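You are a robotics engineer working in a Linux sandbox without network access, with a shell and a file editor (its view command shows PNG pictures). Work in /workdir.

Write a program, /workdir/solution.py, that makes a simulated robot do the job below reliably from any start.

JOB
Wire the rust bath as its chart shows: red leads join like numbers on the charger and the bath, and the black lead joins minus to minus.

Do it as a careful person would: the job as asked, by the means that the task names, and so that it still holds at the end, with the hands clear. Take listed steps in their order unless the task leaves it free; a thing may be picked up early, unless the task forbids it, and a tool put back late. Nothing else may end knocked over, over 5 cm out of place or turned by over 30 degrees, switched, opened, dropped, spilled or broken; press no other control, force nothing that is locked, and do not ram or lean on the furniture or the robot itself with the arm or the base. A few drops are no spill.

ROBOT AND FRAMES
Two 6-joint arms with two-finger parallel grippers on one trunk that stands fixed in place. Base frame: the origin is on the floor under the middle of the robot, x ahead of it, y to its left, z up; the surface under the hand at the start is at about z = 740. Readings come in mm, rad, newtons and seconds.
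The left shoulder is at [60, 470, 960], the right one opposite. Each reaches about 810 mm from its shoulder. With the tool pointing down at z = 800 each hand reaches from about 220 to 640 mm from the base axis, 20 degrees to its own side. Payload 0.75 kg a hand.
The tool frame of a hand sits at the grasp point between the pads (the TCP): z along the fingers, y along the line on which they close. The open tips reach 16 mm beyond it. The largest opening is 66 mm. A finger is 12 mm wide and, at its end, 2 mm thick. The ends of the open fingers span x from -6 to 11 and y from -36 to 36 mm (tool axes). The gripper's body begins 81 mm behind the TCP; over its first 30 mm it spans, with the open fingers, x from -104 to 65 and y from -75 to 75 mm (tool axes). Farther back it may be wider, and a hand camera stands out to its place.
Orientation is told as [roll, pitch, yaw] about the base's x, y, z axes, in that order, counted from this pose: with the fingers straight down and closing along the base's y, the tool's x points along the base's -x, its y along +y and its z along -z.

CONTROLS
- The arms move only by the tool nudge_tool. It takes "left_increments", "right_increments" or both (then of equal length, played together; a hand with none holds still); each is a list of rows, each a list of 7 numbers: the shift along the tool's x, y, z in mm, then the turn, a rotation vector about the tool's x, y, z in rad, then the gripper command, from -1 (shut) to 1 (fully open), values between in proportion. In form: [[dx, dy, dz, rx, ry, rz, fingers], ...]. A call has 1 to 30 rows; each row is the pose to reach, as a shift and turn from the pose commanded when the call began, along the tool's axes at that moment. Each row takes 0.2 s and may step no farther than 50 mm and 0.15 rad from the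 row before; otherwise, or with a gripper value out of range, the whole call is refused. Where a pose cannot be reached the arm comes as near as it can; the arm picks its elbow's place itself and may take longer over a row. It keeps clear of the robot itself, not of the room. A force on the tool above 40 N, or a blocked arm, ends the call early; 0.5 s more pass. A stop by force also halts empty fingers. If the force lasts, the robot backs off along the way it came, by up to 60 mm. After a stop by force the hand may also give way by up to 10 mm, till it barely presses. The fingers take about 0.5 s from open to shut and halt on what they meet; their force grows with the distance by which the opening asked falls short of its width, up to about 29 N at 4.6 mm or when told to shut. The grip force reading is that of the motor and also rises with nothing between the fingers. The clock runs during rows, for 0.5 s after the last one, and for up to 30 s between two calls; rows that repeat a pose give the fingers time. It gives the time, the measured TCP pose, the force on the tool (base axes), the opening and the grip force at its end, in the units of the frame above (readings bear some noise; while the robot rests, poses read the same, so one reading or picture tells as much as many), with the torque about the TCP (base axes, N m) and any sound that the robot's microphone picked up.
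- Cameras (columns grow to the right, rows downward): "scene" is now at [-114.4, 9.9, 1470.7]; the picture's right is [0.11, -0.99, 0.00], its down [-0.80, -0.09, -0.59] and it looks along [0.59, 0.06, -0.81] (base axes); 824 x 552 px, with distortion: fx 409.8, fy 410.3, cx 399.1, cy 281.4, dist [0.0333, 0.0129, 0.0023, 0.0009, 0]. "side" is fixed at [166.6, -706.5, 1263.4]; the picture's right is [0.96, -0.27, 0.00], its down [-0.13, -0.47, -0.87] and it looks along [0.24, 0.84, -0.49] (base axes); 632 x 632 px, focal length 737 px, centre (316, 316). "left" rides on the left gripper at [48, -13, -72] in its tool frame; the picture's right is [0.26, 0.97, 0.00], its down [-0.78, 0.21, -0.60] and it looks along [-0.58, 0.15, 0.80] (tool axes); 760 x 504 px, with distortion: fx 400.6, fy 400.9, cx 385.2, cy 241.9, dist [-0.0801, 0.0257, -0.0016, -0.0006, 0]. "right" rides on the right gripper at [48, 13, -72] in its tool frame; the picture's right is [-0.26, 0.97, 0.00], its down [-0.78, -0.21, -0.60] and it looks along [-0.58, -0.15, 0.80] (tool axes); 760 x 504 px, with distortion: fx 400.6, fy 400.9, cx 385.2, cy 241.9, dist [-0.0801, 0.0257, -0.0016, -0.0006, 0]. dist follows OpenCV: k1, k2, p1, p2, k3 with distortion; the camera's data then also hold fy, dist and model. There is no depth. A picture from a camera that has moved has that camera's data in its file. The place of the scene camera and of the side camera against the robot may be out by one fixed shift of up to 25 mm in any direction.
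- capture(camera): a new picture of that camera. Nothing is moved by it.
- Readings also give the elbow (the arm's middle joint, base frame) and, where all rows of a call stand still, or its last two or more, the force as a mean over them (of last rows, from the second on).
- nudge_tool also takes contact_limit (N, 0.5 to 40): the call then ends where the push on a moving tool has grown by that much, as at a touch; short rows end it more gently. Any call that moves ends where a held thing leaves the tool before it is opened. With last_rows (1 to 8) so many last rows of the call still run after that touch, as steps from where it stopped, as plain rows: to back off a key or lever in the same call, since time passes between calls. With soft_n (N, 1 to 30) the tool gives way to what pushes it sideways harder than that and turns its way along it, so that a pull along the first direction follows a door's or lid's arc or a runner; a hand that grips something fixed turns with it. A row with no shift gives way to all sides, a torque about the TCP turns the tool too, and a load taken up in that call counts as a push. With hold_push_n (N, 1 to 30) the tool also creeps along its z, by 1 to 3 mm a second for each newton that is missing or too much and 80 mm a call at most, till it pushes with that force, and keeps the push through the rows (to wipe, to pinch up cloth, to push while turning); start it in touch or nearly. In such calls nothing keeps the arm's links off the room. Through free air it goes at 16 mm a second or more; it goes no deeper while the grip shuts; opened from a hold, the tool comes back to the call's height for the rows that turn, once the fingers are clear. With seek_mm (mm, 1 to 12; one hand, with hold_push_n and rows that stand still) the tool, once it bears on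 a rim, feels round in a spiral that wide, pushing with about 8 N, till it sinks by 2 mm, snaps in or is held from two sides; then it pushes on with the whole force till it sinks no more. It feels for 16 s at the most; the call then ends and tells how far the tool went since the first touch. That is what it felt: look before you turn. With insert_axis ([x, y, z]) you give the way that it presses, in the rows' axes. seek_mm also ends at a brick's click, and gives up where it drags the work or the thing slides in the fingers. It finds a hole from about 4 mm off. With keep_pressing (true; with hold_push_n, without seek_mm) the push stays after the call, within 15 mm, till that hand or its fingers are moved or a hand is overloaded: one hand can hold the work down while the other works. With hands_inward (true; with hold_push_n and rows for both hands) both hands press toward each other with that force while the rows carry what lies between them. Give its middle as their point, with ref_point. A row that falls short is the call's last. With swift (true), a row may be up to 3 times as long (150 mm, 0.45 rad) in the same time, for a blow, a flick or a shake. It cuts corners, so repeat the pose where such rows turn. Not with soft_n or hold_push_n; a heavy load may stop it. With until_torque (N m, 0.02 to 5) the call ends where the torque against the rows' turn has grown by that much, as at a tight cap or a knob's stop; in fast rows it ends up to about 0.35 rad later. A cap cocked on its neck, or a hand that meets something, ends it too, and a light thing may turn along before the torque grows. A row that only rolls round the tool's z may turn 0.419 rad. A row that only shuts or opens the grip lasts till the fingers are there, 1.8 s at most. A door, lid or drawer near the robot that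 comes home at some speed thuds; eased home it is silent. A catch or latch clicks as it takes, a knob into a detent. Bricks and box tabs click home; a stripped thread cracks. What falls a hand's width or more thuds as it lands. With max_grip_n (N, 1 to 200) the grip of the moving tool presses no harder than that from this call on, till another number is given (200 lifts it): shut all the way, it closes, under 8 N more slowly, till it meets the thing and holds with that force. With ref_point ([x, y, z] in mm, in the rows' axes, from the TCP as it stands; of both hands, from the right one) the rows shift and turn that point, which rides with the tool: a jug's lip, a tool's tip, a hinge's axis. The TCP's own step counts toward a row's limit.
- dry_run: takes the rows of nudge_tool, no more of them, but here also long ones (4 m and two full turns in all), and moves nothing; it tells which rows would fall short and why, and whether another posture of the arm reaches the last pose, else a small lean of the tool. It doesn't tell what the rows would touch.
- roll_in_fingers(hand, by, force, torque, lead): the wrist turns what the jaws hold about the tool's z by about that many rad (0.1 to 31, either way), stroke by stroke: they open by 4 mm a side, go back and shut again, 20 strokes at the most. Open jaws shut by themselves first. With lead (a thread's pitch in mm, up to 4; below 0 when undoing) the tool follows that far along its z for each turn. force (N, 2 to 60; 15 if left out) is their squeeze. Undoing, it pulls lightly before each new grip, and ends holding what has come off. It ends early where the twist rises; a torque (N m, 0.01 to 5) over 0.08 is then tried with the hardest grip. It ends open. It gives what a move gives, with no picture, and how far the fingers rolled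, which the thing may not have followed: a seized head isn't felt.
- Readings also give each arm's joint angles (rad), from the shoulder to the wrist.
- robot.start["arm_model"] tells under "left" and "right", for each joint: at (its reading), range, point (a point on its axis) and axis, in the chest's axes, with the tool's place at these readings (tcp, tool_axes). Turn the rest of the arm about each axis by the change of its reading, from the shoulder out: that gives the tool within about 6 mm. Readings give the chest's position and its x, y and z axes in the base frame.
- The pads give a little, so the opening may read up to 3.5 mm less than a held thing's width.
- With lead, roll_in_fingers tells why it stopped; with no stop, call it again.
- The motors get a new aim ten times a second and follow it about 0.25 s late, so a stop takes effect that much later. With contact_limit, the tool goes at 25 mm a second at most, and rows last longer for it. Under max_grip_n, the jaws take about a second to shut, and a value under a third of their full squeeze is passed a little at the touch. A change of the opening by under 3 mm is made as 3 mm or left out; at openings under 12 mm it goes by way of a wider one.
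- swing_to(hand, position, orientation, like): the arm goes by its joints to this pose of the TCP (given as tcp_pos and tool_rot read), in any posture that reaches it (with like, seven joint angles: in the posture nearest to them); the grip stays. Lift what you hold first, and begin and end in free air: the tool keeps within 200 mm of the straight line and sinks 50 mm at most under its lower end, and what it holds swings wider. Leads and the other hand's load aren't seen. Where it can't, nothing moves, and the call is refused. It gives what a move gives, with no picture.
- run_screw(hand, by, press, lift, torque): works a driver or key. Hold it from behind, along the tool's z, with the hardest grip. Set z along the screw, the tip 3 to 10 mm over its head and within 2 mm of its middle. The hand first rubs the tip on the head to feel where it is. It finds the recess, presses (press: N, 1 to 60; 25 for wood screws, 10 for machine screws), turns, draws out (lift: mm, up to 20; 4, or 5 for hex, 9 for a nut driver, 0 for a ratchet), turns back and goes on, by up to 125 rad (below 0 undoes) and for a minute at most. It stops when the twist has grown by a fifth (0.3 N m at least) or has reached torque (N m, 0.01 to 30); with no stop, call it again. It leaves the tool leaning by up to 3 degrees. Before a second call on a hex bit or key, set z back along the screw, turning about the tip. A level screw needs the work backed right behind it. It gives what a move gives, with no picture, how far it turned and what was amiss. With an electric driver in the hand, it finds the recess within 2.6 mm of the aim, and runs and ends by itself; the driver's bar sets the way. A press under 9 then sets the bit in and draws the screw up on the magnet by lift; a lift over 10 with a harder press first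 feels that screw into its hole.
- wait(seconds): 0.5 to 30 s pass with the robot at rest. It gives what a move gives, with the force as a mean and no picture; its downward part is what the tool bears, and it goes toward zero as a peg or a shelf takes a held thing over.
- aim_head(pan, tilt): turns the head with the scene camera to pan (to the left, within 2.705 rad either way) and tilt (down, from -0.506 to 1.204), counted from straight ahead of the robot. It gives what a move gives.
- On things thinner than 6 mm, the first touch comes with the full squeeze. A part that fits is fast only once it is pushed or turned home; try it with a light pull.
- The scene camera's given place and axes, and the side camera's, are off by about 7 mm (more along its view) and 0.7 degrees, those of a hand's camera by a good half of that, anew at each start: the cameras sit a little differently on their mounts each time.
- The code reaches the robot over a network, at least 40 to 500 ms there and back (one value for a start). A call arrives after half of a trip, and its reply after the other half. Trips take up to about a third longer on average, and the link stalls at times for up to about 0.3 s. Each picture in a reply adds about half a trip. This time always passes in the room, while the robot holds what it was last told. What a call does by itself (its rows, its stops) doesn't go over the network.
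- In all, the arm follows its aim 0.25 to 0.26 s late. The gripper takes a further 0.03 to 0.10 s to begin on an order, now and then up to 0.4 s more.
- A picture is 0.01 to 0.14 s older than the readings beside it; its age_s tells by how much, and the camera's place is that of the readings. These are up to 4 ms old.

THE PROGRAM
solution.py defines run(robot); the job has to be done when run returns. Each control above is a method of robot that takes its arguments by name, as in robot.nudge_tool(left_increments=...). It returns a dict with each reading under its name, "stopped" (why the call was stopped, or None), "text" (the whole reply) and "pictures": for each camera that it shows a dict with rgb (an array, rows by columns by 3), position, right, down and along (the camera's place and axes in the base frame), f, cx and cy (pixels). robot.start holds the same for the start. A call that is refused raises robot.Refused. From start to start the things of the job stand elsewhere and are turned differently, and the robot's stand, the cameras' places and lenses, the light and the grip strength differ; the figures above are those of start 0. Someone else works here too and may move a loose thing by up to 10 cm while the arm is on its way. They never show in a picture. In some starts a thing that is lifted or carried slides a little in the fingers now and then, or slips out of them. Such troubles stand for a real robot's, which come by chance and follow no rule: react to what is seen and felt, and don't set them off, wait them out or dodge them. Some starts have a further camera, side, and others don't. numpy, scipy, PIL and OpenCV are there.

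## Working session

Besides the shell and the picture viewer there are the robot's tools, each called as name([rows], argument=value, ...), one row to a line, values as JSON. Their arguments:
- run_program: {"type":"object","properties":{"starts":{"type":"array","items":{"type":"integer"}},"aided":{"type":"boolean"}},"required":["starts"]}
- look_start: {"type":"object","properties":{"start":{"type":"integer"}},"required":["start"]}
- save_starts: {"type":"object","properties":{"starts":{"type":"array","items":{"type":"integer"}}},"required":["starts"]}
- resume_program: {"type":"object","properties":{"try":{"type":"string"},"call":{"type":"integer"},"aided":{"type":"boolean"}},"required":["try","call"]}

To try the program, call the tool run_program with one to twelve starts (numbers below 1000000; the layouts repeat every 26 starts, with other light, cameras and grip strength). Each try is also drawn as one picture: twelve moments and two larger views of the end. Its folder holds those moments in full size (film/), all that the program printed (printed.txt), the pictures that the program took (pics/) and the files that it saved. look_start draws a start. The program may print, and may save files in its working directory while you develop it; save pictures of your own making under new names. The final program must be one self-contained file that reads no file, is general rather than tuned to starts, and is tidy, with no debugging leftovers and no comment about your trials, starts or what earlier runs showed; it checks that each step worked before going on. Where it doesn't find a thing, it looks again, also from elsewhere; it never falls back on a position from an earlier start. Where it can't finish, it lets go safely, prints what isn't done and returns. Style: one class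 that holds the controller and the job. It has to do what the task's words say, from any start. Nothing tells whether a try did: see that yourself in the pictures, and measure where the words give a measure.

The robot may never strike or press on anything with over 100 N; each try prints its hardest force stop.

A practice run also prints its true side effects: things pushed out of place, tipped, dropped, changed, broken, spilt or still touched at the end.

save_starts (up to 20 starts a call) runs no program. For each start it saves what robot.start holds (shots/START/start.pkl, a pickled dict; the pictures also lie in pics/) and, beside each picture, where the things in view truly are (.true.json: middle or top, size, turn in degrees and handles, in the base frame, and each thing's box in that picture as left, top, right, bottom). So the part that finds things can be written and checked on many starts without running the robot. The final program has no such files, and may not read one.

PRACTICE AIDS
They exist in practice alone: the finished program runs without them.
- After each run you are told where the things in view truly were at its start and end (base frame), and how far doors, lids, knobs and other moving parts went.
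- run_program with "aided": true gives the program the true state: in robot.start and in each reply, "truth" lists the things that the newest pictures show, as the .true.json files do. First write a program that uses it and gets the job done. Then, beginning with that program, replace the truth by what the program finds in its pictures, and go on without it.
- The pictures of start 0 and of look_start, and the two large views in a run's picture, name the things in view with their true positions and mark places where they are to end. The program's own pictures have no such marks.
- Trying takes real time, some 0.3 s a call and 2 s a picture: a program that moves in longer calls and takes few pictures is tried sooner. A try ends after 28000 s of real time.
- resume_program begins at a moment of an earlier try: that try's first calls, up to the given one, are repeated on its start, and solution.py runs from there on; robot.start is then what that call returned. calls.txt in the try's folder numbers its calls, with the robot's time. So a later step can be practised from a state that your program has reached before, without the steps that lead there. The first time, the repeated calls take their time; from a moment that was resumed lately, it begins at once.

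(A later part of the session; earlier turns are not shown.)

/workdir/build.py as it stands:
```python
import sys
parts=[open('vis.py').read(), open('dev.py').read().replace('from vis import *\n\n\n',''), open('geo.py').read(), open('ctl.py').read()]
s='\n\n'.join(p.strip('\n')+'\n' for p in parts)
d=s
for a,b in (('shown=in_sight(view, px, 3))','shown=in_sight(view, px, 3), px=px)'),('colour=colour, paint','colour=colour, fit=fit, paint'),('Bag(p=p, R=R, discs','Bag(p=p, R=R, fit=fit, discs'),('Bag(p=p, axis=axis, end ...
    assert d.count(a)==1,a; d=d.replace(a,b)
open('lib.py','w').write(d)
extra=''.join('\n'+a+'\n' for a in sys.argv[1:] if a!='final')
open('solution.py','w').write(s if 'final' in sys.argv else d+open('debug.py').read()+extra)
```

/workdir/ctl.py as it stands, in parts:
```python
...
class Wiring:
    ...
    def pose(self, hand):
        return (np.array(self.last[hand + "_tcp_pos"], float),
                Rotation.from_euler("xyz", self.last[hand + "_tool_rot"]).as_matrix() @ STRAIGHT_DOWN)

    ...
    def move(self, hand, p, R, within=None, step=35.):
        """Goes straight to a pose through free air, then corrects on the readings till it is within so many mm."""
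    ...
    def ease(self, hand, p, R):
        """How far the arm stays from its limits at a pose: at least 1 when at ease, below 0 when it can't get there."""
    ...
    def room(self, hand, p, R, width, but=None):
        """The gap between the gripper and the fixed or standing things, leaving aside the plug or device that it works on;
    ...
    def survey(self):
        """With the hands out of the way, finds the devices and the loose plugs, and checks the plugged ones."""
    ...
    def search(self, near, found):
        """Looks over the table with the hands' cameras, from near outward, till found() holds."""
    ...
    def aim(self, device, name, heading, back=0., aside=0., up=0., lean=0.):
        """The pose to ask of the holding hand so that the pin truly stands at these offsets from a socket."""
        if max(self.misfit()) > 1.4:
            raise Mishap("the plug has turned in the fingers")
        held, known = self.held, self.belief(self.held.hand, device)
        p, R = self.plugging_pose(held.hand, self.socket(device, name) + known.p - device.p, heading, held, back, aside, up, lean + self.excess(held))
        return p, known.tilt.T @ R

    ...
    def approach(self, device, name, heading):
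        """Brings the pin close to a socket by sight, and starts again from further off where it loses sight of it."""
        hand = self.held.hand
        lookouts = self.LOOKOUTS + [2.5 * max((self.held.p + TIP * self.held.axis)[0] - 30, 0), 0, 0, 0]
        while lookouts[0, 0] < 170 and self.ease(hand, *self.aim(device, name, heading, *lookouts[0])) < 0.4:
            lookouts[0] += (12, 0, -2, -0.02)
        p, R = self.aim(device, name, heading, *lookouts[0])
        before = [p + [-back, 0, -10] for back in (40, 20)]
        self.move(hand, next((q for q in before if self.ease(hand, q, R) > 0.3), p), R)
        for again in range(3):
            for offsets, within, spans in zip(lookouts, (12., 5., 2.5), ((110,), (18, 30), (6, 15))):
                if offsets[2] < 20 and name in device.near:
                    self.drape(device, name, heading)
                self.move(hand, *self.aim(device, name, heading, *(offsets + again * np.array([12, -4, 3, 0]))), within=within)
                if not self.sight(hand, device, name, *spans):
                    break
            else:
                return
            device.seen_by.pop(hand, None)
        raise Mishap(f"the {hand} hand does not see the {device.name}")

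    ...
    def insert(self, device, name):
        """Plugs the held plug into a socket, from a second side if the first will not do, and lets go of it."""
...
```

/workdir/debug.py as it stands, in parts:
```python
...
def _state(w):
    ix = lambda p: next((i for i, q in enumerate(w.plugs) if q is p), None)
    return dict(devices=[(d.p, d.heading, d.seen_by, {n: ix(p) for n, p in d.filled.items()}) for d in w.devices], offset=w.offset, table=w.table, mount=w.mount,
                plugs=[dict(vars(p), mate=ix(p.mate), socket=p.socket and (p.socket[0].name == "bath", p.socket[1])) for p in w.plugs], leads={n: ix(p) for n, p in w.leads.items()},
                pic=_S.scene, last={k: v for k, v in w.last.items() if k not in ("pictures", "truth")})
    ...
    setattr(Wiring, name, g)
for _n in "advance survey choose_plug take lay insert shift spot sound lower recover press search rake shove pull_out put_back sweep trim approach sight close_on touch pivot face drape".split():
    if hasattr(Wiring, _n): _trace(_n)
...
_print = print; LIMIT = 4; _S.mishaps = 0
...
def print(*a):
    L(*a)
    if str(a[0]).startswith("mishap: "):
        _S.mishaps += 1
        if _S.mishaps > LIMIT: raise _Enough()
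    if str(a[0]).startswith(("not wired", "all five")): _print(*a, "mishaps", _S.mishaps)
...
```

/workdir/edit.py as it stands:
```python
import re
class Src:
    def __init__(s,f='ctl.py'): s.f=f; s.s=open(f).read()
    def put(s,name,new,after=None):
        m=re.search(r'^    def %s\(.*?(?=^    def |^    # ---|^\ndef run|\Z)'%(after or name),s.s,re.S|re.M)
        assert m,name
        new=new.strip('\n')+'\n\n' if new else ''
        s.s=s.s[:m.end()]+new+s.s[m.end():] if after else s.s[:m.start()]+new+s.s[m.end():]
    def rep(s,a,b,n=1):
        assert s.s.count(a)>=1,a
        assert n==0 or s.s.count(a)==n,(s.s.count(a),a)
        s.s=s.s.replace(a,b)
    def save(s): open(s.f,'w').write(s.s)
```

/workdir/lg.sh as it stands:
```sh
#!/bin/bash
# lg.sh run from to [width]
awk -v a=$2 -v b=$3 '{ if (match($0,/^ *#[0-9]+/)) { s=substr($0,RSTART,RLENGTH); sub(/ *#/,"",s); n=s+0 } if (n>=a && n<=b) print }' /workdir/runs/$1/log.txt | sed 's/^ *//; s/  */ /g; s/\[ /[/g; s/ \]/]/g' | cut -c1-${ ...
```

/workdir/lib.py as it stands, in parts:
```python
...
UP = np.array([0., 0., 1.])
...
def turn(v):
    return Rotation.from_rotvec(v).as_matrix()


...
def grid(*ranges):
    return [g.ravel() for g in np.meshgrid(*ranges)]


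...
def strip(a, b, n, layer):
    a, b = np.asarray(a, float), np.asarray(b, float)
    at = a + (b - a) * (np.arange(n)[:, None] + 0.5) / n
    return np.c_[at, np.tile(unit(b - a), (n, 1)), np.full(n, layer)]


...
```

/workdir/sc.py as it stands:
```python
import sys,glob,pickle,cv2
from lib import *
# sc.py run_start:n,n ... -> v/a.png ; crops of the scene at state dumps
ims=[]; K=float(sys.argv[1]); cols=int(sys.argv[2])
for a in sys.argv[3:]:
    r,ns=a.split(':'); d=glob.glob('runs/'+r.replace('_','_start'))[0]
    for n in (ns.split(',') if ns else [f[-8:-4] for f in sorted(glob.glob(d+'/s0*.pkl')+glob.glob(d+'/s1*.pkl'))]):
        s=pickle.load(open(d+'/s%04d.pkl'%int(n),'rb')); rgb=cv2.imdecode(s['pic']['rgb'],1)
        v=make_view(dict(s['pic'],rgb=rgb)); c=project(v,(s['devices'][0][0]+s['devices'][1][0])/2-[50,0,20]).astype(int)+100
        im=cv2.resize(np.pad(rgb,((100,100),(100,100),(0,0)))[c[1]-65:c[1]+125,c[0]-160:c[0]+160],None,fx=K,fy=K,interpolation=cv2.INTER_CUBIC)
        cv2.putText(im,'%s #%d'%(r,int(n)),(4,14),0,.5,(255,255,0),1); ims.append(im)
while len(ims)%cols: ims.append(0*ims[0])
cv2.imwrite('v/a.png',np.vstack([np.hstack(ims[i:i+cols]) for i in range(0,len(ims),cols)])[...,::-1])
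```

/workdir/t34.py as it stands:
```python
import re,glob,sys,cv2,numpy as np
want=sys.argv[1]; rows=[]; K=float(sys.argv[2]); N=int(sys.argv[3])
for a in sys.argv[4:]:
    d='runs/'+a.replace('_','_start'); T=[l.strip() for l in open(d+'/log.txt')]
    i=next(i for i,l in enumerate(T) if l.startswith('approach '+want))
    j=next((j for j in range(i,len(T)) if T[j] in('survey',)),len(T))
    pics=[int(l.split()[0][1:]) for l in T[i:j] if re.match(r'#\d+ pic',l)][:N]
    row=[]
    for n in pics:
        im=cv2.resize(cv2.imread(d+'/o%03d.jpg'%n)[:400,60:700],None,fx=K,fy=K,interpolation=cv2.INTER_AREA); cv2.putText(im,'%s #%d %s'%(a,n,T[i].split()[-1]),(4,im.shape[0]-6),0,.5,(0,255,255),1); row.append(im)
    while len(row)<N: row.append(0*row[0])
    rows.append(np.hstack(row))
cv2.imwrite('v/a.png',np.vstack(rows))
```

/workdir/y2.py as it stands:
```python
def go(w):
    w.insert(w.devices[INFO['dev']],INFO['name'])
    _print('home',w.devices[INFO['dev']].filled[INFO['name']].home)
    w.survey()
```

```bash
cd /workdir; python3 t34.py 'bath 2' 0.58 5 044_36 045_34 046_47; for r in 044_start36 045_start34; do grep -vE "^ *(#[0-9]+ t|held|dev|plugs)" runs/$r/log.txt | cut -c1-100 | tr '\n' ';' | sed 's/  */ /g'; echo; done; ./lg.sh 046_start47 402 440 150
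```

```text
choose_plug bath 2; = plugR[ 308. -231.];insert bath 2; face bath 2; approach bath 2 -0.01; sight right bath 2 110; #425 pic right true [406.0, -62.0, 976.0] tilt 32 yaw 154.0; = True; sight right bath 2 18 30; #428 pic right true [414.0, -51.0, 910.0] tilt 17 yaw 162.0; = True; drape bath 2 -0.01; sight right bath 2 6 15; #433 pic right true [431.0, -49.0, 891.0] tilt 3 yaw 162.0; = True; = -0.01; touch bath 2 -0.01; lower right [459.6 -72. 881.4] R[ -0. -5. -56.] 2; = -1.78; sound bath 2; sight right bath 2 2 6; #442 pic right true [458.0, -50.0, 873.0] tilt 2 yaw 160.0; = True; = sounded [4.4 0.1 7.5] hindered; sweep bath 2 -0.01 1; touch bath 2 -0.01; lower right [463.8 -72.6 879.6] R[ -0. -5. -56.] 2; = 0.09; sound bath 2; sight right bath 2 2 6; #465 pic right true [461.0, -51.0, 873.0] tilt 2 yaw 160.0; = True; = sounded [4.2 0.1 8.1] hindered; lower right [463.1 -65.9 879.7] R[ -0. -5. -56.] 2; = -4.51; press 841.49; pivot -0.06; = 12.52; shove; gap; #505 pic right true [459.0, -46.0, 859.0] tilt 1 yaw 161.0; = 0 ;survey; #510 pic scene ; = stands cminus c4 c3 c2 c1 b2 loose ['plugK[ 339. -285.]', 'plugR[ 388. -291.]', 'plugR[ 355. -282;
choose_plug bath 2; = plugR[ 348. -141.];insert bath 2; face bath 2; approach bath 2 0.13; sight right bath 2 110; #398 pic right true [460.0, -35.0, 953.0] tilt 33 yaw 161.0; = True; sight right bath 2 18 30; #402 pic right true [475.0, -21.0, 919.0] tilt 13 yaw 168.0; = True; drape bath 2 0.13; sight right bath 2 6 15; #408 pic right true [489.0, -14.0, 887.0] tilt 1 yaw 168.0; = True; = 0.13; touch bath 2 0.13; lower right [505.6 -15.3 887.7] R[ 9. -2. -57.] 2; = -2.29; sound bath 2; sight right bath 2 2 6; #417 pic right true [511.0, -12.0, 873.0] tilt 2 yaw 167.0; = True; = sounded [ 3.6 -0. 8.3] hindered; sweep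 bath 2 0.13 1; touch bath 2 0.13; lower right [509.8 -15.2 885.8] R[ 9. -2. -57.] 2; = -0.24; sound bath 2; sight right bath 2 2 6; #439 pic right true [514.0, -11.0, 873.0] tilt 2 yaw 167.0; = True; = sounded [5.3 0.4 6.8] hindered; lower right [512.1 -8.7 886.6] R[ 9. -1. -50.] 2; = 2.32; press 847.66; pivot 0; = 11.17; shove; pull_out; = False; shove; gap; #500 pic right true [515.0, -7.0, 857.0] tilt 0 yaw 163.0; = 0 ;survey; #505 pic scene ; = stands cminus c4 c3 c2 c1 b2 loose ['plugR[ 425. -183.]', 'plugR[316. -90.]', 'plugK[ 341. -253.];
#403 t526 l 14 m[355.8 119.8 963.1] -> [355.8 120.4 963.4] F [3. -4. 0.] w 12.8 
#404 t527 l 4 c[395.8 119.8 973.1] -> [394.2 121.4 976.3] F [-3. 4. -1.] w 12.8 
sight left bath 2 110
#405 pic left true [401.0, 121.0, 961.0] tilt 33 yaw 166.0
held False 0.74 0.53 [-7.6 0.6 17.6] slant 47.5
held True 0.82 0.65 [-6.8 0.3 16.1] slant 47.6
dev bath [518. 31. 850.2] [-0.6 -0.1 4.2] d [10.7 8. 2.5] score 0.75 [0, 30, 24, 21, 30]
= True
#406 t529 l 4 m[411. 113.2 924.1] -> [415.4 111.9 928.4] F [0. -1. 1.] w 12.8 
#407 t530 l 3 c[411. 113.2 924.1] -> [411.9 113.6 924.1] F [2. -4. -0.] w 12.8 
sight left bath 2 18 30
#408 pic left true [423.0, 114.0, 911.0] tilt 13 yaw 173.0
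held False 0.68 0.47 [-7.8 0.5 17.4] slant 47.5
held True 0.78 0.68 [-7.2 0.3 16.2] slant 50.3
dev bath [510.2 19.7 851.5] [-1.8 -0.3 -0.9] d [-0.8 -3.9 2.5] score 0.62 [0, 24, 22, 0, 30]
= True
drape bath 2 0.07
#409 t532 l 3 m[411.5 59.4 913.4] -> [410.1 61.3 922.3] F [-2. 5. -0.] w 12.8 
#410 t533 l 3 m[506.3 66.1 897.4] -> [503.5 64.1 899.3] F [-3. 5. 0.] w 12.8 
#411 t535 l 6 c[441. 67.5 895.4] -> [442. 67.5 890.7] F [2. -4. -2.] w 12.8 
#412 t536 l 5 c[427.9 110.6 896.4] -> [427.2 109.5 897.6] F [2. -4. -2.] w 12.8 
sight left bath 2 6 15
#413 pic left true [441.0, 111.0, 889.0] tilt 4 yaw 173.0
held False 0.79 0.84 [-7.4 0.3 16.1] slant 50.3
dev bath [509.9 20.2 849.6] [-1.2 -0.1 -1.] d [-1.4 -3.5 1.4] score 0.63 [29, 22, 7, 0, 29]
= True
= 0.07
touch bath 2 0.07
#414 t538 l 3 c[448. 109.5 891.9] -> [447.3 110.3 895.7] F [-2. 3. 1.] w 12.8 
lower left [448. 109.5 882.9] R[6. -3. -50.] 2
#415 t539 l 2 c[448. 109.5 888.9] -> [448.9 109.5 889.7] F [-2. 3. 0.] w 12.8 
#416 t540 l 2 c[448. 109.5 886.4] -> [449.4 109. 887.2] F [-0. -1. 1.] w 12.8 
#417 t541 l 2 c[448. 109.5 883.9] -> [448.3 110.9 883.8] F [-0. -0. 1.] w 12.8 
#418 t542 l 2 c[448. 109.5 881.4] -> [447.8 110.1 881.7] F [-2. 2. 2.] w 12.8 
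#419 t543 l 2 c[448. 109.5 878.9] -> [448.4 109.9 881.7] F [-2. 2. 6.] w 12.8 
= -1.18
#420 t544 l 3 c[448.4 109.9 881.7] F3 -> [448.8 110. 881.6] F [-0. -1. 11.] w 12.8 
sound bath 2
sight left bath 2 2 6
#421 pic left true [463.0, 111.0, 873.0] tilt 2 yaw 172.0
held False 0.74 0.68 [-7.3 0.3 16.2] slant 50.3
held True 0.73 0.63 [-7.8 0.4 16.9] slant 51.7
dev bath [511.8 22.3 847.4] [0.1 0.1 0.1] d [0.4 -0.3 -0.4] score 0.48 [0, 16, 0, 0, 24]
= True
= sounded [-6.4 -0. 13.4] hindered
sweep bath 2 0.07 1
#422 t547 l 6 c[450.7 113.5 881.7] F1 -> [448.9 111.8 881.6] F [1. -4. 2.] w 12.6 
#423 t548 l 2 c[445.6 111.8 881.7] F1 -> [446.7 111.8 881.4] F [3. -4. 1.] w 12.6 
#424 t549 l 5 c[442. 107.7 881.7] F1 -> [443.4 110.4 881.3] F [-2. 4. 3.] w 12.6 
#425 t551 l 3 c[441. 102.3 881.7] F1 -> [442.1 105.8 881.3] F [0. 4. 4.] w 12.6 
#426 t552 l 3 c[442.7 97.2 881.7] F1 -> [444. 99.5 881.2] F [-2. 5. 4.] w 12.6 
#427 t553 l 3 c[446.8 93.6 881.7] F1 -> [446.5 94.2 881.2] F [-3. 4. 2.] w 12.6 
#428 t554 l 3 c[452.2 92.6 881.7] F1 -> [451.7 93.2 881.5] F [-3. 4. 3.] w 12.6 
#429 t556 l 3 c[457.3 94.4 881.7] F1 -> [455.1 93.8 881.4] F [-3. 3. 2.] w 12.6 
#430 t557 l 4 c[460.9 98.5 881.7] F1 -> [460. 95.7 880.7] F [1. -5. 5.] w 12.6 
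#431 t559 l 6 c[461.9 103.8 881.7] F1 -> [461.4 104.6 878.2] F [3. -5. 1.] w 12.6 
#432 t561 l 3 c[460.1 109. 881.7] F1 -> [459.6 109.8 877.4] F [-0. 2. 1.] w 0.0 ['stopped in row 3 (left hand): the held thing left the tool; RB']
!! the plug slipped out of the fingers
!! the plug slipped out of the fingers
```

View /workdir/v/a.png

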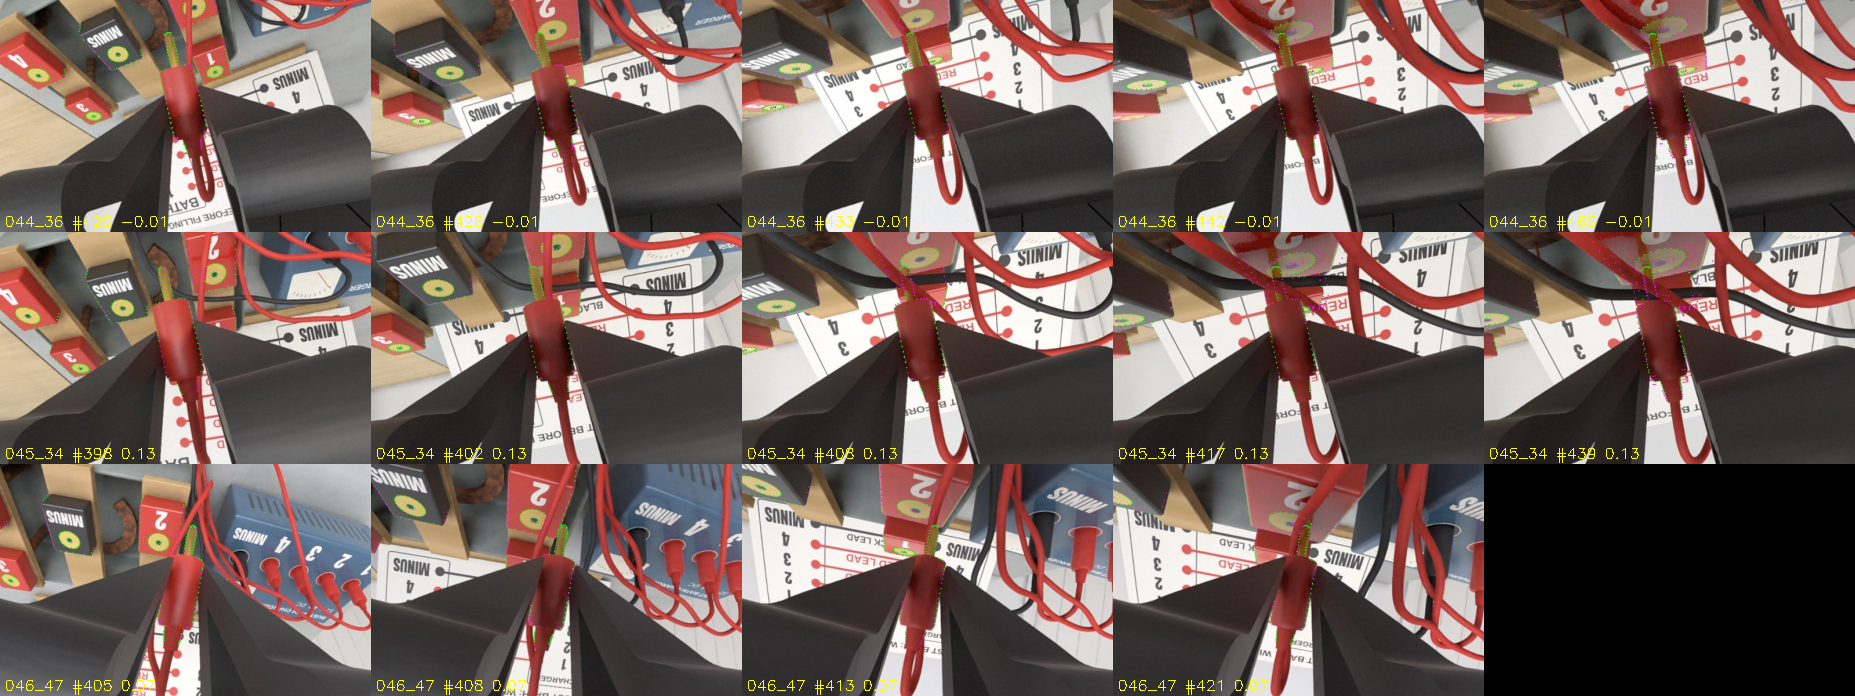

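```bash
cd /workdir && cp ctl_v9.py ctl.py && cat > ed12.py <<'E'
from edit import Src
s=Src('ctl.py')
s.put('hoist','''    def hoist(self, device, name, heading):
        """Lifts the plug high over a socket till its cord is nearly straight. The slack, which would trail under the plug,
        then settles beyond it."""
        hand, poses = self.held.hand, []
        for up, right, aside, lean in zip(*grid(np.arange(100, 351, 25), (0, 50, 100, 150), (0, -0.4, 0.4), (-0.3, 0, 0.3))):
            p, R = self.aim(device, name, heading + aside, 0, 0, up, lean)
            p = p + turn(UP * device.heading) @ [10, -right, 0]
            slack = self.slack(p - self.offset[hand])
            if slack > 60 and self.ease(hand, p, R) > 0.3 and self.room(hand, p - self.offset[hand], R, 14) > 20:
                poses.append((slack + 0.3 * right + 30 * abs(aside) + 30 * abs(lean), p, R))
        if poses:
            self.move(hand, *min(poses, key=lambda pose: pose[0])[1:])
            self.move(hand, *self.aim(device, name, heading, 0, 0, 120, 0.3))
''',after='aim')
s.rep('''        for again in range(3):
            for offsets, within''','''        if name in device.near:
            self.hoist(device, name, heading)
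        for again in range(3):
            for offsets, within''')
s.save()
t=open('debug.py').read().replace('face drape"','face hoist"'); open('debug.py','w').write(t)
E
python3 ed12.py; cat > y2.py <<'E'
def go(w):
    try: w.insert(w.devices[INFO['dev']],INFO['name']); _print('home',w.devices[INFO['dev']].filled[INFO['name']].home)
    except Mishap as m: _print(m); return
    w.survey(); _pickle.dump(_state(w), open("s%04d.pkl" % _S.n, "wb"))
E
python3 rs2.py y2.py 043_34:395 043_36:422 043_47:402 >/dev/null; python3 chk.py
```

```text
(no output)
```

resume_program(try="043_start36", call=422, aided=true)

```text
start 36: the program ran to its end; ended at 715 s after 44 calls; force stops 0; side effects: none; picture: runs/047_start36/film.png
truly, at the start (base frame, mm): red lead middle [243.0, 14.0, 743.0]; red banana plug middle [249.0, 283.0, 747.0], turned 178.0 degrees; red banana plug middle [238.0, -255.0, 747.0], turned 177.0 degrees; red lead middle [282.0, -13.0, 743.0]; red banana plug middle [281.0, 256.0, 747.0], turned 179.0 degrees; red banana plug middle [283.0, -282.0, 747.0], turned 178.0 degrees; red lead middle [352.0, -23.0, 743.0]; red banana plug middle [352.0, 246.0, 747.0], turned -180.0 degrees; red banana plug middle [352.0, -292.0, 747.0], turned 180.0 degrees; red lead middle [385.0, -15.0, 743.0]; red banana plug middle [385.0, 254.0, 747.0], turned -180.0 degrees; red banana plug middle [385.0, -284.0, 747.0], turned 180.0 degrees; black lead middle [313.0, -12.0, 743.0]; black banana plug middle [313.0, 257.0, 747.0], turned 179.0 degrees; black banana plug middle [314.0, -281.0, 747.0], turned 178.0 degrees; grey rust bath middle [495.0, -132.0, 793.0], turned -90.0 degrees
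truly, at the end (base frame, mm): red lead middle [395.0, 25.0, 807.0]; red banana plug middle [477.0, 191.0, 831.0], turned 23.0 degrees; red banana plug middle [265.0, -174.0, 748.0], turned 153.0 degrees; red lead middle [543.0, 42.0, 848.0]; red banana plug middle [474.0, 153.0, 831.0], turned -5.0 degrees; red banana plug middle [459.0, -46.0, 857.0], turned 159.0 degrees; red lead middle [411.0, -50.0, 806.0]; red banana plug middle [472.0, 115.0, 832.0], turned -5.0 degrees; red banana plug middle [345.0, -277.0, 748.0], turned 170.0 degrees; red lead middle [403.0, -65.0, 802.0]; red banana plug middle [469.0, 77.0, 831.0], turned -27.0 degrees; red banana plug middle [380.0, -286.0, 748.0], turned -170.0 degrees; black lead middle [413.0, -63.0, 778.0]; black banana plug middle [466.0, 39.0, 831.0], turned -2.0 degrees; black banana plug middle [329.0, -280.0, 747.0], turned -6.0 degrees; grooved sheave middle [515.0, -665.0, 748.0], turned -90.0 degrees
home True
```

```bash
cd /workdir; ./lg.sh 047_start36 422 440 150; python3 t34.py 'bath 2' 0.58 5 047_36; cp v/a.png v/b.png; python3 sc.py 2 1 047_36:
```

```text
#423 t650 r 15 m[367.7 -75.5 959.4] -> [363.3 -81.5 961.5] F [0. -1. -2.] w 13.5 
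hoist bath 2 -0.01
#424 t653 r 8 m[464.4 -106.1 1187.5] -> [462.4 -103.8 1189.9] F [-1. 1. -1.] w 13.5 
#425 t655 r 6 m[467.1 -56.1 1007.7] -> [467.1 -59.1 1026.1] F [0. -1. 1.] w 13.5 
#426 t656 r 3 m[407.7 -75.5 969.4] -> [410.2 -73.5 951.7] F [3. 6. -1.] w 13.5 
sight right bath 2 110
#427 pic right true [406.0, -63.0, 942.0] tilt 34 yaw 153.0
held False 0.80 0.75 [3.8 -0.5 12.6] slant 61.6
dev bath [496.3 -139.8 840.7] [-1.7 3.4 4.1] d [-4.6 2.2 -6.7] score 0.73 [1, 30, 19, 30, 30]
= True
#428 t658 r 3 m[416.3 -68.4 919.7] -> [417.7 -69.7 921.9] F [2. 5. 0.] w 13.5 
sight right bath 2 18 30
#429 pic right true [415.0, -54.0, 915.0] tilt 17 yaw 161.0
held False 0.83 0.66 [3.5 -0.5 12.5] slant 61.6
held True 0.82 0.72 [3.7 -0.5 12.1] slant 61.4
dev bath [499.7 -153.2 844.9] [-2. -0.6 -2.1] d [1.8 -10.4 1.] score 0.76 [21, 30, 29, 24, 30]
= True
#430 t660 r 3 m[435.1 -69.1 894.4] -> [437.4 -65.8 913.] F [0. 1. 1.] w 13.5 
#431 t662 r 3 c[435.1 -69.1 894.4] -> [435. -68. 894.] F [1. 0. 1.] w 13.5 
sight right bath 2 6 15
#432 pic right true [431.0, -48.0, 887.0] tilt 2 yaw 162.0
held False 0.89 0.88 [3.4 -0.6 12.4] slant 61.6
dev bath [505.1 -153.9 843.2] [-0.4 -0.4 -0.1] d [3.2 -6.5 1.9] score 0.29 [7, 24, 1, 0, 9]
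dev bath [503.8 -155.7 843.9] [-1.2 -0.7 -2.] d [1.9 -8.3 2.6] score 0.63 [13, 25, 23, 0, 29]
= True
= -0.01
touch bath 2 -0.01
#433 t664 r 3 c[460.1 -72.6 890.2] -> [460.3 -74.8 887.6] F [-3. -4. 0.] w 13.5 
#434 t666 r 3 c[460.1 -72.6 890.2] -> [460.2 -73.9 888.3] F [1. 0. -2.] w 13.5 
lower right [460.1 -72.6 881.2] R[-0. -5. -56.] 2
#435 t667 r 3 c[460.1 -72.6 887.2] -> [459.7 -71.6 889.] F [-2. -4. 1.] w 13.5 
#436 t668 r 2 c[460.1 -72.6 884.7] -> [459.8 -72. 884.1] F [0. -0. 2.] w 13.5 
#437 t670 r 2 c[460.1 -72.6 882.2] -> [460.4 -72.4 882.1] F [-1. -0. 1.] w 13.5 
#438 t671 r 2 c[460.1 -72.6 879.7] -> [460.5 -72.8 879.9] F [-0. -2. 1.] w 13.5 
#439 t672 r 2 c[460.1 -72.6 877.2] -> [460.9 -72.6 879.9] F [-2. -3. 3.] w 13.5 
= -1.31
#440 t674 r 3 c[460.9 -72.6 879.9] F3 -> [461.3 -72.4 879.5] F [-3. -1. 7.] w 13.5 
sound bath 2
sight right bath 2 2 6
```

View /workdir/v/b.png

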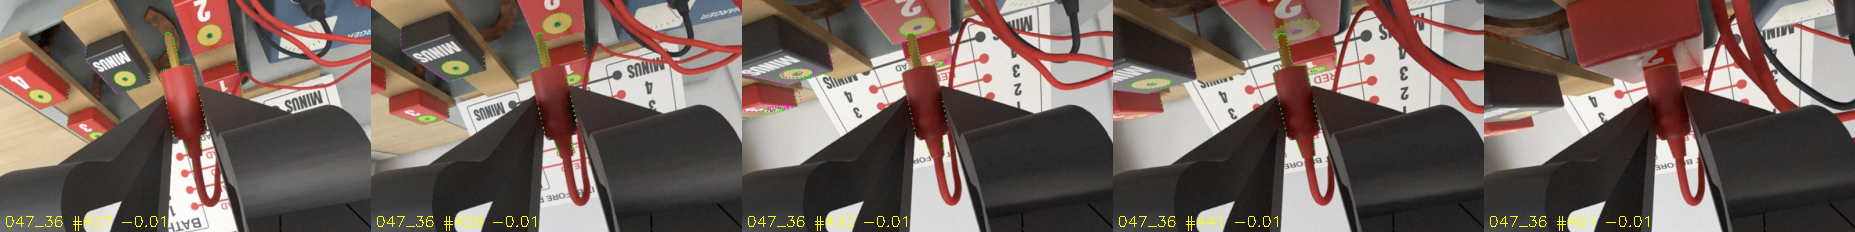

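View /workdir/v/a.png

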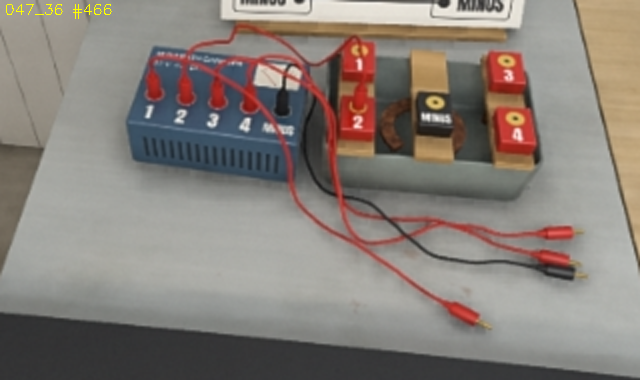

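resume_program(try="043_start34", call=395, aided=true)

```text
start 34: the program ran to its end; ended at 686 s after 93 calls; force stops 0; side effects: none; picture: runs/048_start34/film.png
truly, at the start (base frame, mm): red lead middle [279.0, 28.0, 743.0]; red banana plug middle [274.0, 296.0, 747.0], turned 180.0 degrees; red banana plug middle [284.0, -241.0, 747.0], turned 179.0 degrees; red lead middle [326.0, 26.0, 743.0]; red banana plug middle [318.0, 294.0, 747.0], turned -180.0 degrees; red banana plug middle [335.0, -243.0, 747.0], turned 180.0 degrees; red lead middle [402.0, 27.0, 743.0]; red banana plug middle [402.0, 296.0, 747.0], turned -180.0 degrees; red banana plug middle [402.0, -242.0, 747.0], turned 180.0 degrees; red lead middle [440.0, 29.0, 743.0]; red banana plug middle [440.0, 298.0, 747.0], turned 179.0 degrees; red banana plug middle [440.0, -240.0, 747.0], turned 178.0 degrees; black lead middle [369.0, 30.0, 743.0]; black banana plug middle [369.0, 299.0, 747.0], turned -180.0 degrees; black banana plug middle [369.0, -239.0, 747.0], turned 180.0 degrees; grey rust bath middle [550.0, -91.0, 793.0], turned -89.0 degrees
truly, at the end (base frame, mm): red lead middle [448.0, 82.0, 807.0]; red banana plug middle [516.0, 245.0, 831.0], turned -3.0 degrees; red banana plug middle [318.0, -113.0, 748.0], turned 150.0 degrees; red lead middle [591.0, 86.0, 857.0]; red banana plug middle [516.0, 207.0, 831.0], turned -1.0 degrees; red banana plug middle [513.0, -5.0, 860.0], turned 164.0 degrees; red lead middle [462.0, -4.0, 810.0]; red banana plug middle [515.0, 169.0, 831.0], turned -5.0 degrees; red banana plug middle [388.0, -217.0, 748.0], turned 167.0 degrees; red lead middle [473.0, -9.0, 815.0]; red banana plug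 middle [515.0, 131.0, 831.0], turned -25.0 degrees; red banana plug middle [439.0, -223.0, 748.0], turned -175.0 degrees; black lead middle [447.0, -62.0, 800.0]; black banana plug middle [514.0, 93.0, 831.0], turned -2.0 degrees; black banana plug middle [353.0, -270.0, 748.0], turned 177.0 degrees; grooved sheave middle [565.0, -615.0, 748.0], turned -90.0 degrees
home True
```

resume_program(try="043_start47", call=402, aided=true)

```text
start 47: the program ran to its end; ended at 583 s after 50 calls; force stops 0; side effects: none; picture: runs/049_start47/film.png
truly, at the start (base frame, mm): red lead middle [244.0, 119.0, 743.0]; red banana plug middle [241.0, 388.0, 747.0], turned 179.0 degrees; red banana plug middle [247.0, -150.0, 747.0], turned 179.0 degrees; red lead middle [277.0, 104.0, 743.0]; red banana plug middle [277.0, 373.0, 747.0], turned 179.0 degrees; red banana plug middle [277.0, -165.0, 747.0], turned 178.0 degrees; red lead middle [352.0, 127.0, 743.0]; red banana plug middle [352.0, 396.0, 747.0], turned -180.0 degrees; red banana plug middle [352.0, -142.0, 747.0], turned 180.0 degrees; red lead middle [404.0, 147.0, 743.0]; red banana plug middle [422.0, 415.0, 747.0], turned 175.0 degrees; red banana plug middle [387.0, -121.0, 747.0], turned 174.0 degrees; black lead middle [317.0, 144.0, 743.0]; black banana plug middle [321.0, 413.0, 747.0], turned 178.0 degrees; black banana plug middle [313.0, -125.0, 747.0], turned 177.0 degrees; grey rust bath middle [507.0, 21.0, 793.0], turned -87.0 degrees
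truly, at the end (base frame, mm): red lead middle [391.0, 184.0, 805.0]; red banana plug middle [479.0, 346.0, 831.0], turned 35.0 degrees; red banana plug middle [287.0, -31.0, 748.0], turned 167.0 degrees; red lead middle [527.0, 175.0, 851.0]; red banana plug middle [479.0, 308.0, 831.0], turned 0.0 degrees; red banana plug middle [467.0, 104.0, 867.0], turned 168.0 degrees; red lead middle [414.0, 108.0, 809.0]; red banana plug middle [479.0, 270.0, 831.0], turned 8.0 degrees; red banana plug middle [347.0, -113.0, 748.0], turned 176.0 degrees; red lead middle [431.0, 97.0, 782.0]; red banana plug middle [479.0, 232.0, 831.0], turned -5.0 degrees; red banana plug middle [386.0, -129.0, 748.0], turned -9.0 degrees; black lead middle [380.0, 79.0, 791.0]; black banana plug middle [480.0, 194.0, 831.0], turned -1.0 degrees; black banana plug middle [310.0, -132.0, 748.0], turned 174.0 degrees; grey rust bath middle [507.0, 21.0, 793.0], turned -87.0 degrees
the plug slipped out of the fingers
```

```bash
cd /workdir; for r in 048_start34 049_start47; do grep -A3 "hoist" runs/$r/log.txt | sed 's/  */ /g' | cut -c1-130; grep -vE "^ *(#[0-9]+ t|held|dev|plugs|sight|= True|lower)" runs/$r/log.txt | cut -c1-70 | tr '\n' ';' | sed 's/  */ /g'; echo; done; python3 t34.py 'bath 2' 0.58 5 048_34 049_47; cp v/a.png v/b.png; python3 sc.py 2 2 048_34: 049_47:
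```

```text
 hoist bath 2 0.13
 #397 t559 r 7 m[ 514.5 -64.8 1185.2] -> [ 517.9 -56.3 1158.7] F [ 0. 0. -2.] w 13.6 
 #398 t561 r 5 m[ 516.1 -10. 1005.8] -> [ 519.3 -8.7 1033.7] F [-5. -8. -3.] w 13.6 
 #399 t562 r 3 m[460.8 -37.2 967.8] -> [458.3 -34.3 946.1] F [ 4. 7. -0.] w 13.6 
choose_plug bath 2; = plugR[ 348. -141.];insert bath 2; face bath 2; approach bath 2 0.13; hoist bath 2 0.13; #400 pic right true [454.0, -33.0, 932.0] tilt 38 yaw 159.0; #403 pic right true [472.0, -22.0, 914.0] tilt 18 yaw 167.0; #406 pic right true [490.0, -17.0, 887.0] tilt 1 yaw 168.0; = 0.13; touch bath 2 0.13; = -1.68; sound bath 2; #413 pic right true [512.0, -10.0, 873.0] tilt 1 yaw 167.0; = sounded [4.4 0.3 6.8] hindered; sweep bath 2 0.13 1; touch bath 2 0.13; = -0.16; sound bath 2; #436 pic right true [518.0, -13.0, 873.0] tilt 1 yaw 168.0; = sounded [4.3 0.3 6.9] ; = -0.19; press 847.67; pivot -0.02; = 0.04; pivot 0.02; sound bath 2 0; #448 pic right true [517.0, -4.0, 873.0] tilt 1 yaw 168.0; = sounded [4.3 0.3 7.1] ; = -0.98; press 847.91; pivot -0.00; = 13.17; shove; gap; #483 pic right true [513.0, -5.0, 858.0] tilt 2 yaw 167.0; = 0 ;survey; #488 pic scene ; = stands cminus c4 c3 c2 c1 b2 loose ['plugR[ 429. -199.]', 'plugR[31;
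 hoist bath 2 0.07
 #404 t528 l 9 m[ 444.5 114.2 1227.2] -> [ 439.5 112.5 1220.7] F [ 0. -0. -1.] w 12.8 
 #405 t530 l 7 m[ 454.9 103.9 1007.9] -> [ 459. 105. 1028.5] F [-2. 4. -4.] w 12.8 
 #406 t531 l 3 m[395.8 119.8 973.1] -> [400.3 114.4 965.8] F [ 2. -2. 1.] w 12.8 
choose_plug bath 2; = plugR[314. -68.];insert bath 2; face bath 2; approach bath 2 0.07; hoist bath 2 0.07; #407 pic left true [406.0, 114.0, 949.0] tilt 34 yaw 167.0; #409 pic left true [423.0, 117.0, 913.0] tilt 13 yaw 173.0; #412 pic left true [442.0, 111.0, 887.0] tilt 3 yaw 172.0; = 0.07; touch bath 2 0.07; = -1.10; sound bath 2; #420 pic left true [463.0, 110.0, 873.0] tilt 2 yaw 171.0; = sounded [-6.5 0.1 13.4] hindered; sweep bath 2 0.07 1; touch bath 2 0.07; = -1.98; sound bath 2; #444 pic left true [468.0, 109.0, 872.0] tilt 16 yaw 170.0; = sounded [-7.5 0.1 13.1] ; = -1.03; press 847.55; pivot 0; !! the plug slipped out of the fingers; !! the plug slipped out of the fingers;
```

View /workdir/v/b.png

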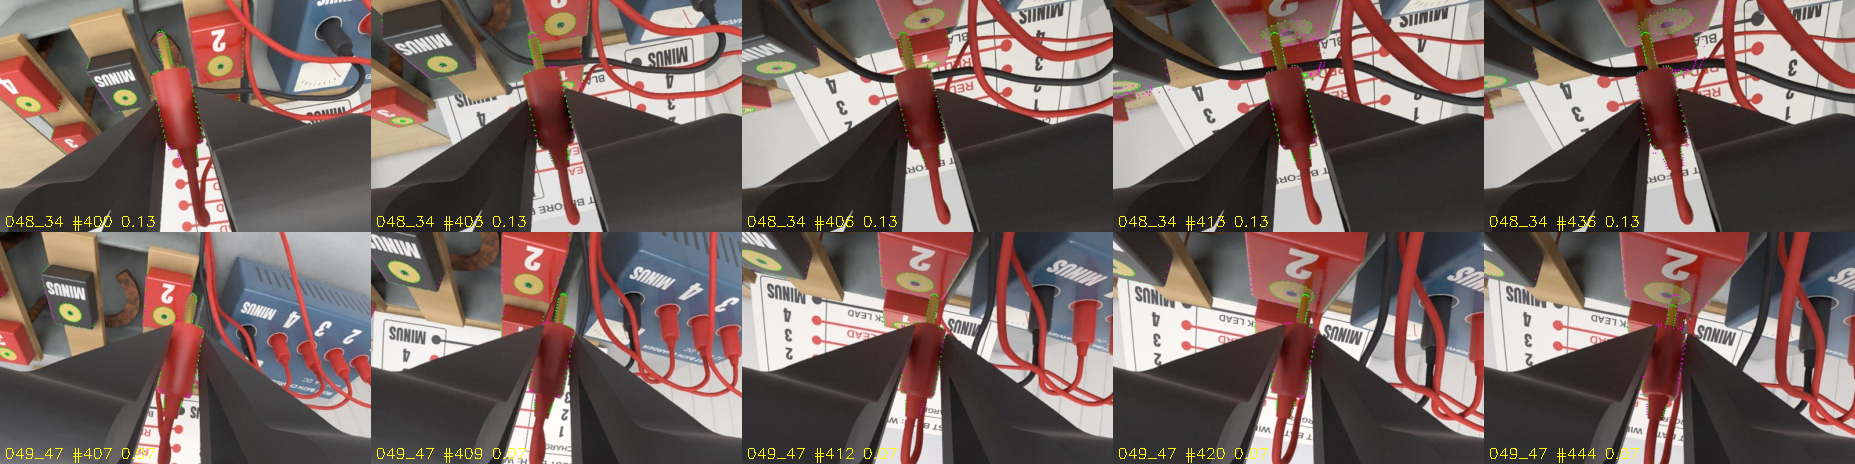

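View /workdir/v/a.png

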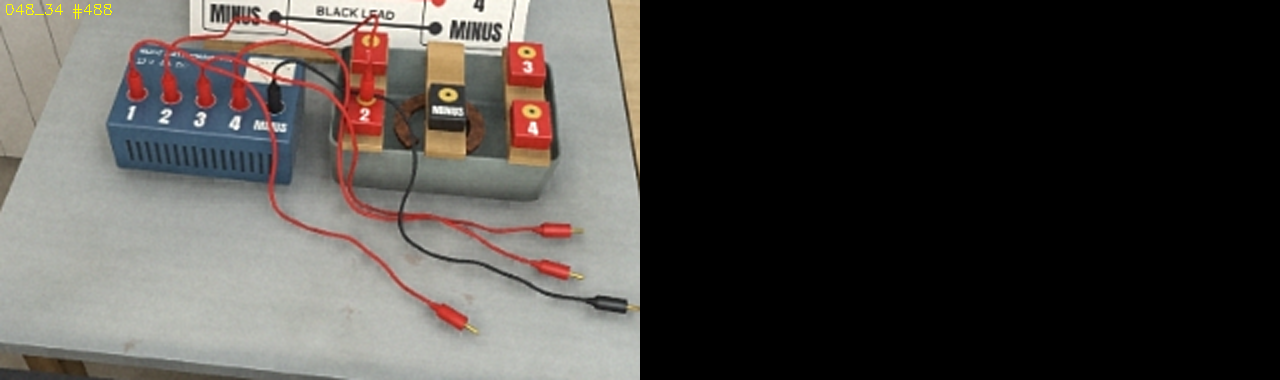

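```bash
cd /workdir && python3 - <<'E'
import cv2,numpy as np
ims=[cv2.imread(f)[0:260,230:560] for f in ('runs/048_start34/o413.jpg','runs/048_start34/o448.jpg','runs/048_start34/o483.jpg','runs/043_start44/o477.jpg','runs/043_start44/o496.jpg','runs/049_start47/o420.jpg')]
ims=[cv2.resize(i,None,fx=1.6,fy=1.6,interpolation=cv2.INTER_CUBIC) for i in ims]
cv2.imwrite('v/b.png',np.vstack([np.hstack(ims[:3]),np.hstack(ims[3:])]))
E
./lg.sh 048_start34 460 488 140; cat > t35.py <<'E'
import re,glob,sys,numpy as np
rows=[]
for d in sorted(glob.glob('runs/043*')+glob.glob('runs/036*')):
    T=[l.strip() for l in open(d+'/log.txt')]
    for i,l in enumerate(T):
        if not l.startswith('insert'): continue
        j=next((j for j in range(i,len(T)) if T[j] in('survey','recover')),len(T))
        h=[x for x in T[max(0,i-8):i] if x.startswith('held')][-1]
        p=np.array([float(x) for x in re.search(r'\[(.*?)\]',h).group(1).split()]); s=np.radians(float(h.split()[-1])); n=np.array([-np.cos(s),0,np.sin(s)])
        w=next((float(re.search(r' w (\S+)',x).group(1)) for x in T[i:j] if ' w ' in x),0)
        so=next((np.array([float(x) for x in re.search(r'\[(.*?)\]',x).group(1).split()]) for x in T[i:j] if x.startswith('= sounded')),p*np.nan)
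        ev=''.join({'press':'p','shove':'s','sweep':'w','pull_out':'o','!!':'!'}.get(x.split()[0],'') for x in T[i:j] if x)
        rows.append(((np.array([-1.6,0,15])-p)@n,(np.array([-1.6,0,15])-so)@n,w,np.degrees(s),d[5:],l[7:],ev))
rows.sort()
for r in rows[:14]: print('%.1f %.1f w%.1f s%.0f'%r[:4],*r[4:])
print(len(rows),np.percentile([r[0] for r in rows],[10,50,90]))
print([(r[4][-2:],r[5],r[6]) for r in rows if 'w' in r[6] or '!' in r[6]])
E
python3 t35.py
```

```text
#460 t637 r 5 c[509.6 -8.9 879.8] F10 -> [509.1 -9. 875.8] F [0. -1. 7.] w 13.6 
#461 t639 r 8 c[509.6 -9.5 875.8] F10 -> [509.7 -9.8 874.7] F [5. 7. 6.] w 13.6 
#462 t642 r 10 c[509.6 -8.9 874.7] F12 -> [509. -8.8 873.7] F [-1. -2. 12.] w 13.6 
#463 t644 r 7 c[509.6 -9.5 873.7] F15 -> [509.6 -9.9 873.5] F [8. 10. 11.] w 13.6 
#464 t647 r 10 c[509.6 -8.9 873.5] F17 -> [508.7 -8.7 872.8] F [-0. -1. 16.] w 13.6 
#465 t649 r 6 c[509.6 -9.5 872.8] F20 -> [508.9 -10.3 872.7] F [10. 11. 13.] w 13.6 
#466 t650 r 4 c[508.9 -10.3 872.7] -> [508.9 -10. 872.6] F [1. 2. 2.] w 13.6 
= 13.17
shove
#467 t652 r 3 -> [509.1 -10.4 872.7] F [-1. 0. 1.] w 21.8 {'max_grip_n': 200.0} 
#468 t654 r 5 c[508.2 -9.7 900.8] -> [506.3 -9.1 895.3] F [-0. -0. -3.] w 21.8 
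#469 t655 r 2 c[508.2 -9.7 900.8] -> [509.2 -10.1 900.6] F [1. 0. -2.] w 21.8 
#470 t658 r 3 -> [509.5 -10.2 903.7] F [1. 3. -1.] w 3.4 {'max_grip_n': 5.0} 
#471 t659 r 5 c[509.5 -10.2 903.7] F4 -> [509.7 -10.3 902.8] F [4. 6. 2.] w 3.4 
#472 t661 r 6 c[509.5 -10.2 902.8] F8 -> [509.6 -10.3 902.8] F [1. -0. 5.] w 3.4 
#473 t663 r 5 c[509.5 -10.2 902.8] F14 -> [509.8 -10.1 902.5] F [1. -2. 13.] w 3.4 
#474 t665 r 5 c[509.5 -10.2 902.5] F20 -> [510.5 -10.4 902.2] F [1. 2. 18.] w 3.7 
#475 t666 r 4 c[509.5 -10.2 902.2] F25 -> [510.4 -10.5 902.1] F [3. 2. 23.] w 3.7 
#476 t668 r 3 c[509.5 -10.2 902.1] F28 -> [510.4 -10.5 901.9] F [4. 5. 25.] w 3.7 
#477 t669 r 3 c[509.5 -10.2 901.9] F28 -> [510.9 -10.4 900.8] F [-2. -1. 23.] w 3.7 
#478 t670 r 4 c[509.5 -10.2 900.8] F28 -> [510. -8.9 900.4] F [3. 2. 25.] w 3.7 
#479 t672 r 4 c[509.5 -10.2 900.4] F28 -> [512.2 -9.6 900.1] F [-0. 0. 23.] w 3.7 
#480 t674 r 4 c[509.5 -10.2 900.1] F28 -> [511.1 -9.1 899.2] F [4. 1. 25.] w 3.4 ['heard: snap']
#481 t675 r 3 c[509.5 -10.2 899.2] F31 -> [511.4 -9.4 899.1] F [2. -1. 28.] w 3.4 
#482 t677 r 7 c[511.4 -9.4 899.1] -> [511.2 -9.1 899.2] F [3. 5. 4.] w 3.4 
gap
#483 pic right true [513.0, -5.0, 858.0] tilt 2 yaw 167.0
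= 0 
#484 t680 r 3 -> [511.3 -9. 900.2] F [-1. -2. -0.] w 26.5 {'max_grip_n': 200.0} 
#485 t682 r 5 c[483.5 -12.5 916.2] -> [483.9 -11.9 911.7] F [4. 4. -1.] w 26.5 
#486 t683 r 3 m[441.9 -17.8 990.2] -> [439.9 -17.9 992.2] F [3. 5. -0.] w 26.5 
survey
#487 t686 r 10 m[300. -430. 1030.] -> [299.4 -432.7 1038.6] F [2. 1. -0.] w 66.0 
#488 pic scene 
dev charger [527.7 178.3 819.3] [-0. 0.1 0.] d [0.3 0.1 -0.1] score 0.62 [16, 16, 17, 13, 8]
dev bath [544.7 -75.9 845.1] [0.1 -0.1 0.1] d [-0.2 0. -0.1] score 0.84 [27, 13, 30, 30, 30]
plugs R[380 -194 747]94/100 R[316 -90 747]94/98 K[345 -245 747]82/97 R[429 -199 747]85/95 R[464 22 748]21/48 K[540 -566 748]14/41
plugs R[515 181 827]40/65 R[517 219 827]40/65 R[517 256 827]40/65 R[514 144 827]34/55 K[515 106 827]14/65 R[593 140 828]30/41
= stands cminus c4 c3 c2 c1 b2 loose ['plugR[429. -199.]', 'plugR[316. -90.]', 'plugK[345. -245.]', 'plugR[380. -194.]']
-6.0 -1.5 w12.8 s48 043_start47 bath 2 w!!!
-1.0 0.2 w13.5 s57 043_start42 bath 2 w!!
1.1 1.9 w13.6 s56 043_start31 charger 2 ps
1.7 1.1 w13.6 s56 043_start31 charger 1 p
2.1 2.0 w13.6 s52 043_start39 bath 1 wpp
2.2 2.8 w13.6 s50 043_start36 charger 2 pps
2.3 5.1 w13.8 s51 036_start22 bath 4 p
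2.4 6.7 w13.6 s54 036_start6 bath minus psowppowpsowpso!!
2.5 2.6 w13.5 s49 043_start36 charger minus p
2.7 2.4 w13.4 s52 043_start47 charger 4 p
2.7 3.2 w13.6 s51 043_start44 bath minus wps
2.7 8.1 w13.8 s53 043_start39 bath 4 p
2.7 3.3 w13.7 s50 043_start42 charger 1 ps
2.8 2.8 w13.4 s52 043_start47 charger 2 p
175 [2.87810927 4.52301386 6.33807398]
[('47', 'bath 2', 'w!!!'), ('42', 'bath 2', 'w!!'), ('39', 'bath 1', 'wpp'), ('t6', 'bath minus', 'psowppowpsowpso!!'), ('44', 'bath minus', 'wps'), ('31', 'bath 1', '!!!!!'), ('40', 'bath 2', 'ppoppsowppops!!!'), ('40', 'bath 2', 'wppopsowpsowpso!!'), ('t2', 'bath 1', 'wp'), ('t3', 'bath 4', 'wp'), ('t4', 'charger 1', 'psowppowpsowps'), ('22', 'bath 2', 'wp'), ('t6', 'bath 2', 'wppsos'), ('44', 'bath 2', 'wp'), ('t3', 'bath 2', 'wpsowp'), ('36', 'bath 2', 'wps!!!'), ('42', 'bath 2', '!!!'), ('44', 'bath 1', 'wppop'), ('t4', 'bath minus', 'wpp'), ('34', 'bath 2', 'wpsos'), ('40', 'bath 2', '!!!!!'), ('t6', 'bath minus', 'wp'), ('t2', 'bath 3', 'pso!!!'), ('51', 'bath minus', 'wp'), ('t3', 'bath 1', 'wpps'), ('31', 'bath minus', 'wp'), ('t4', 'bath 1', 'ppowps'), ('42', 'bath minus', 'wpp'), ('t3', 'bath minus', 'wp'), ('t2', 'bath minus', 'wp')]
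```

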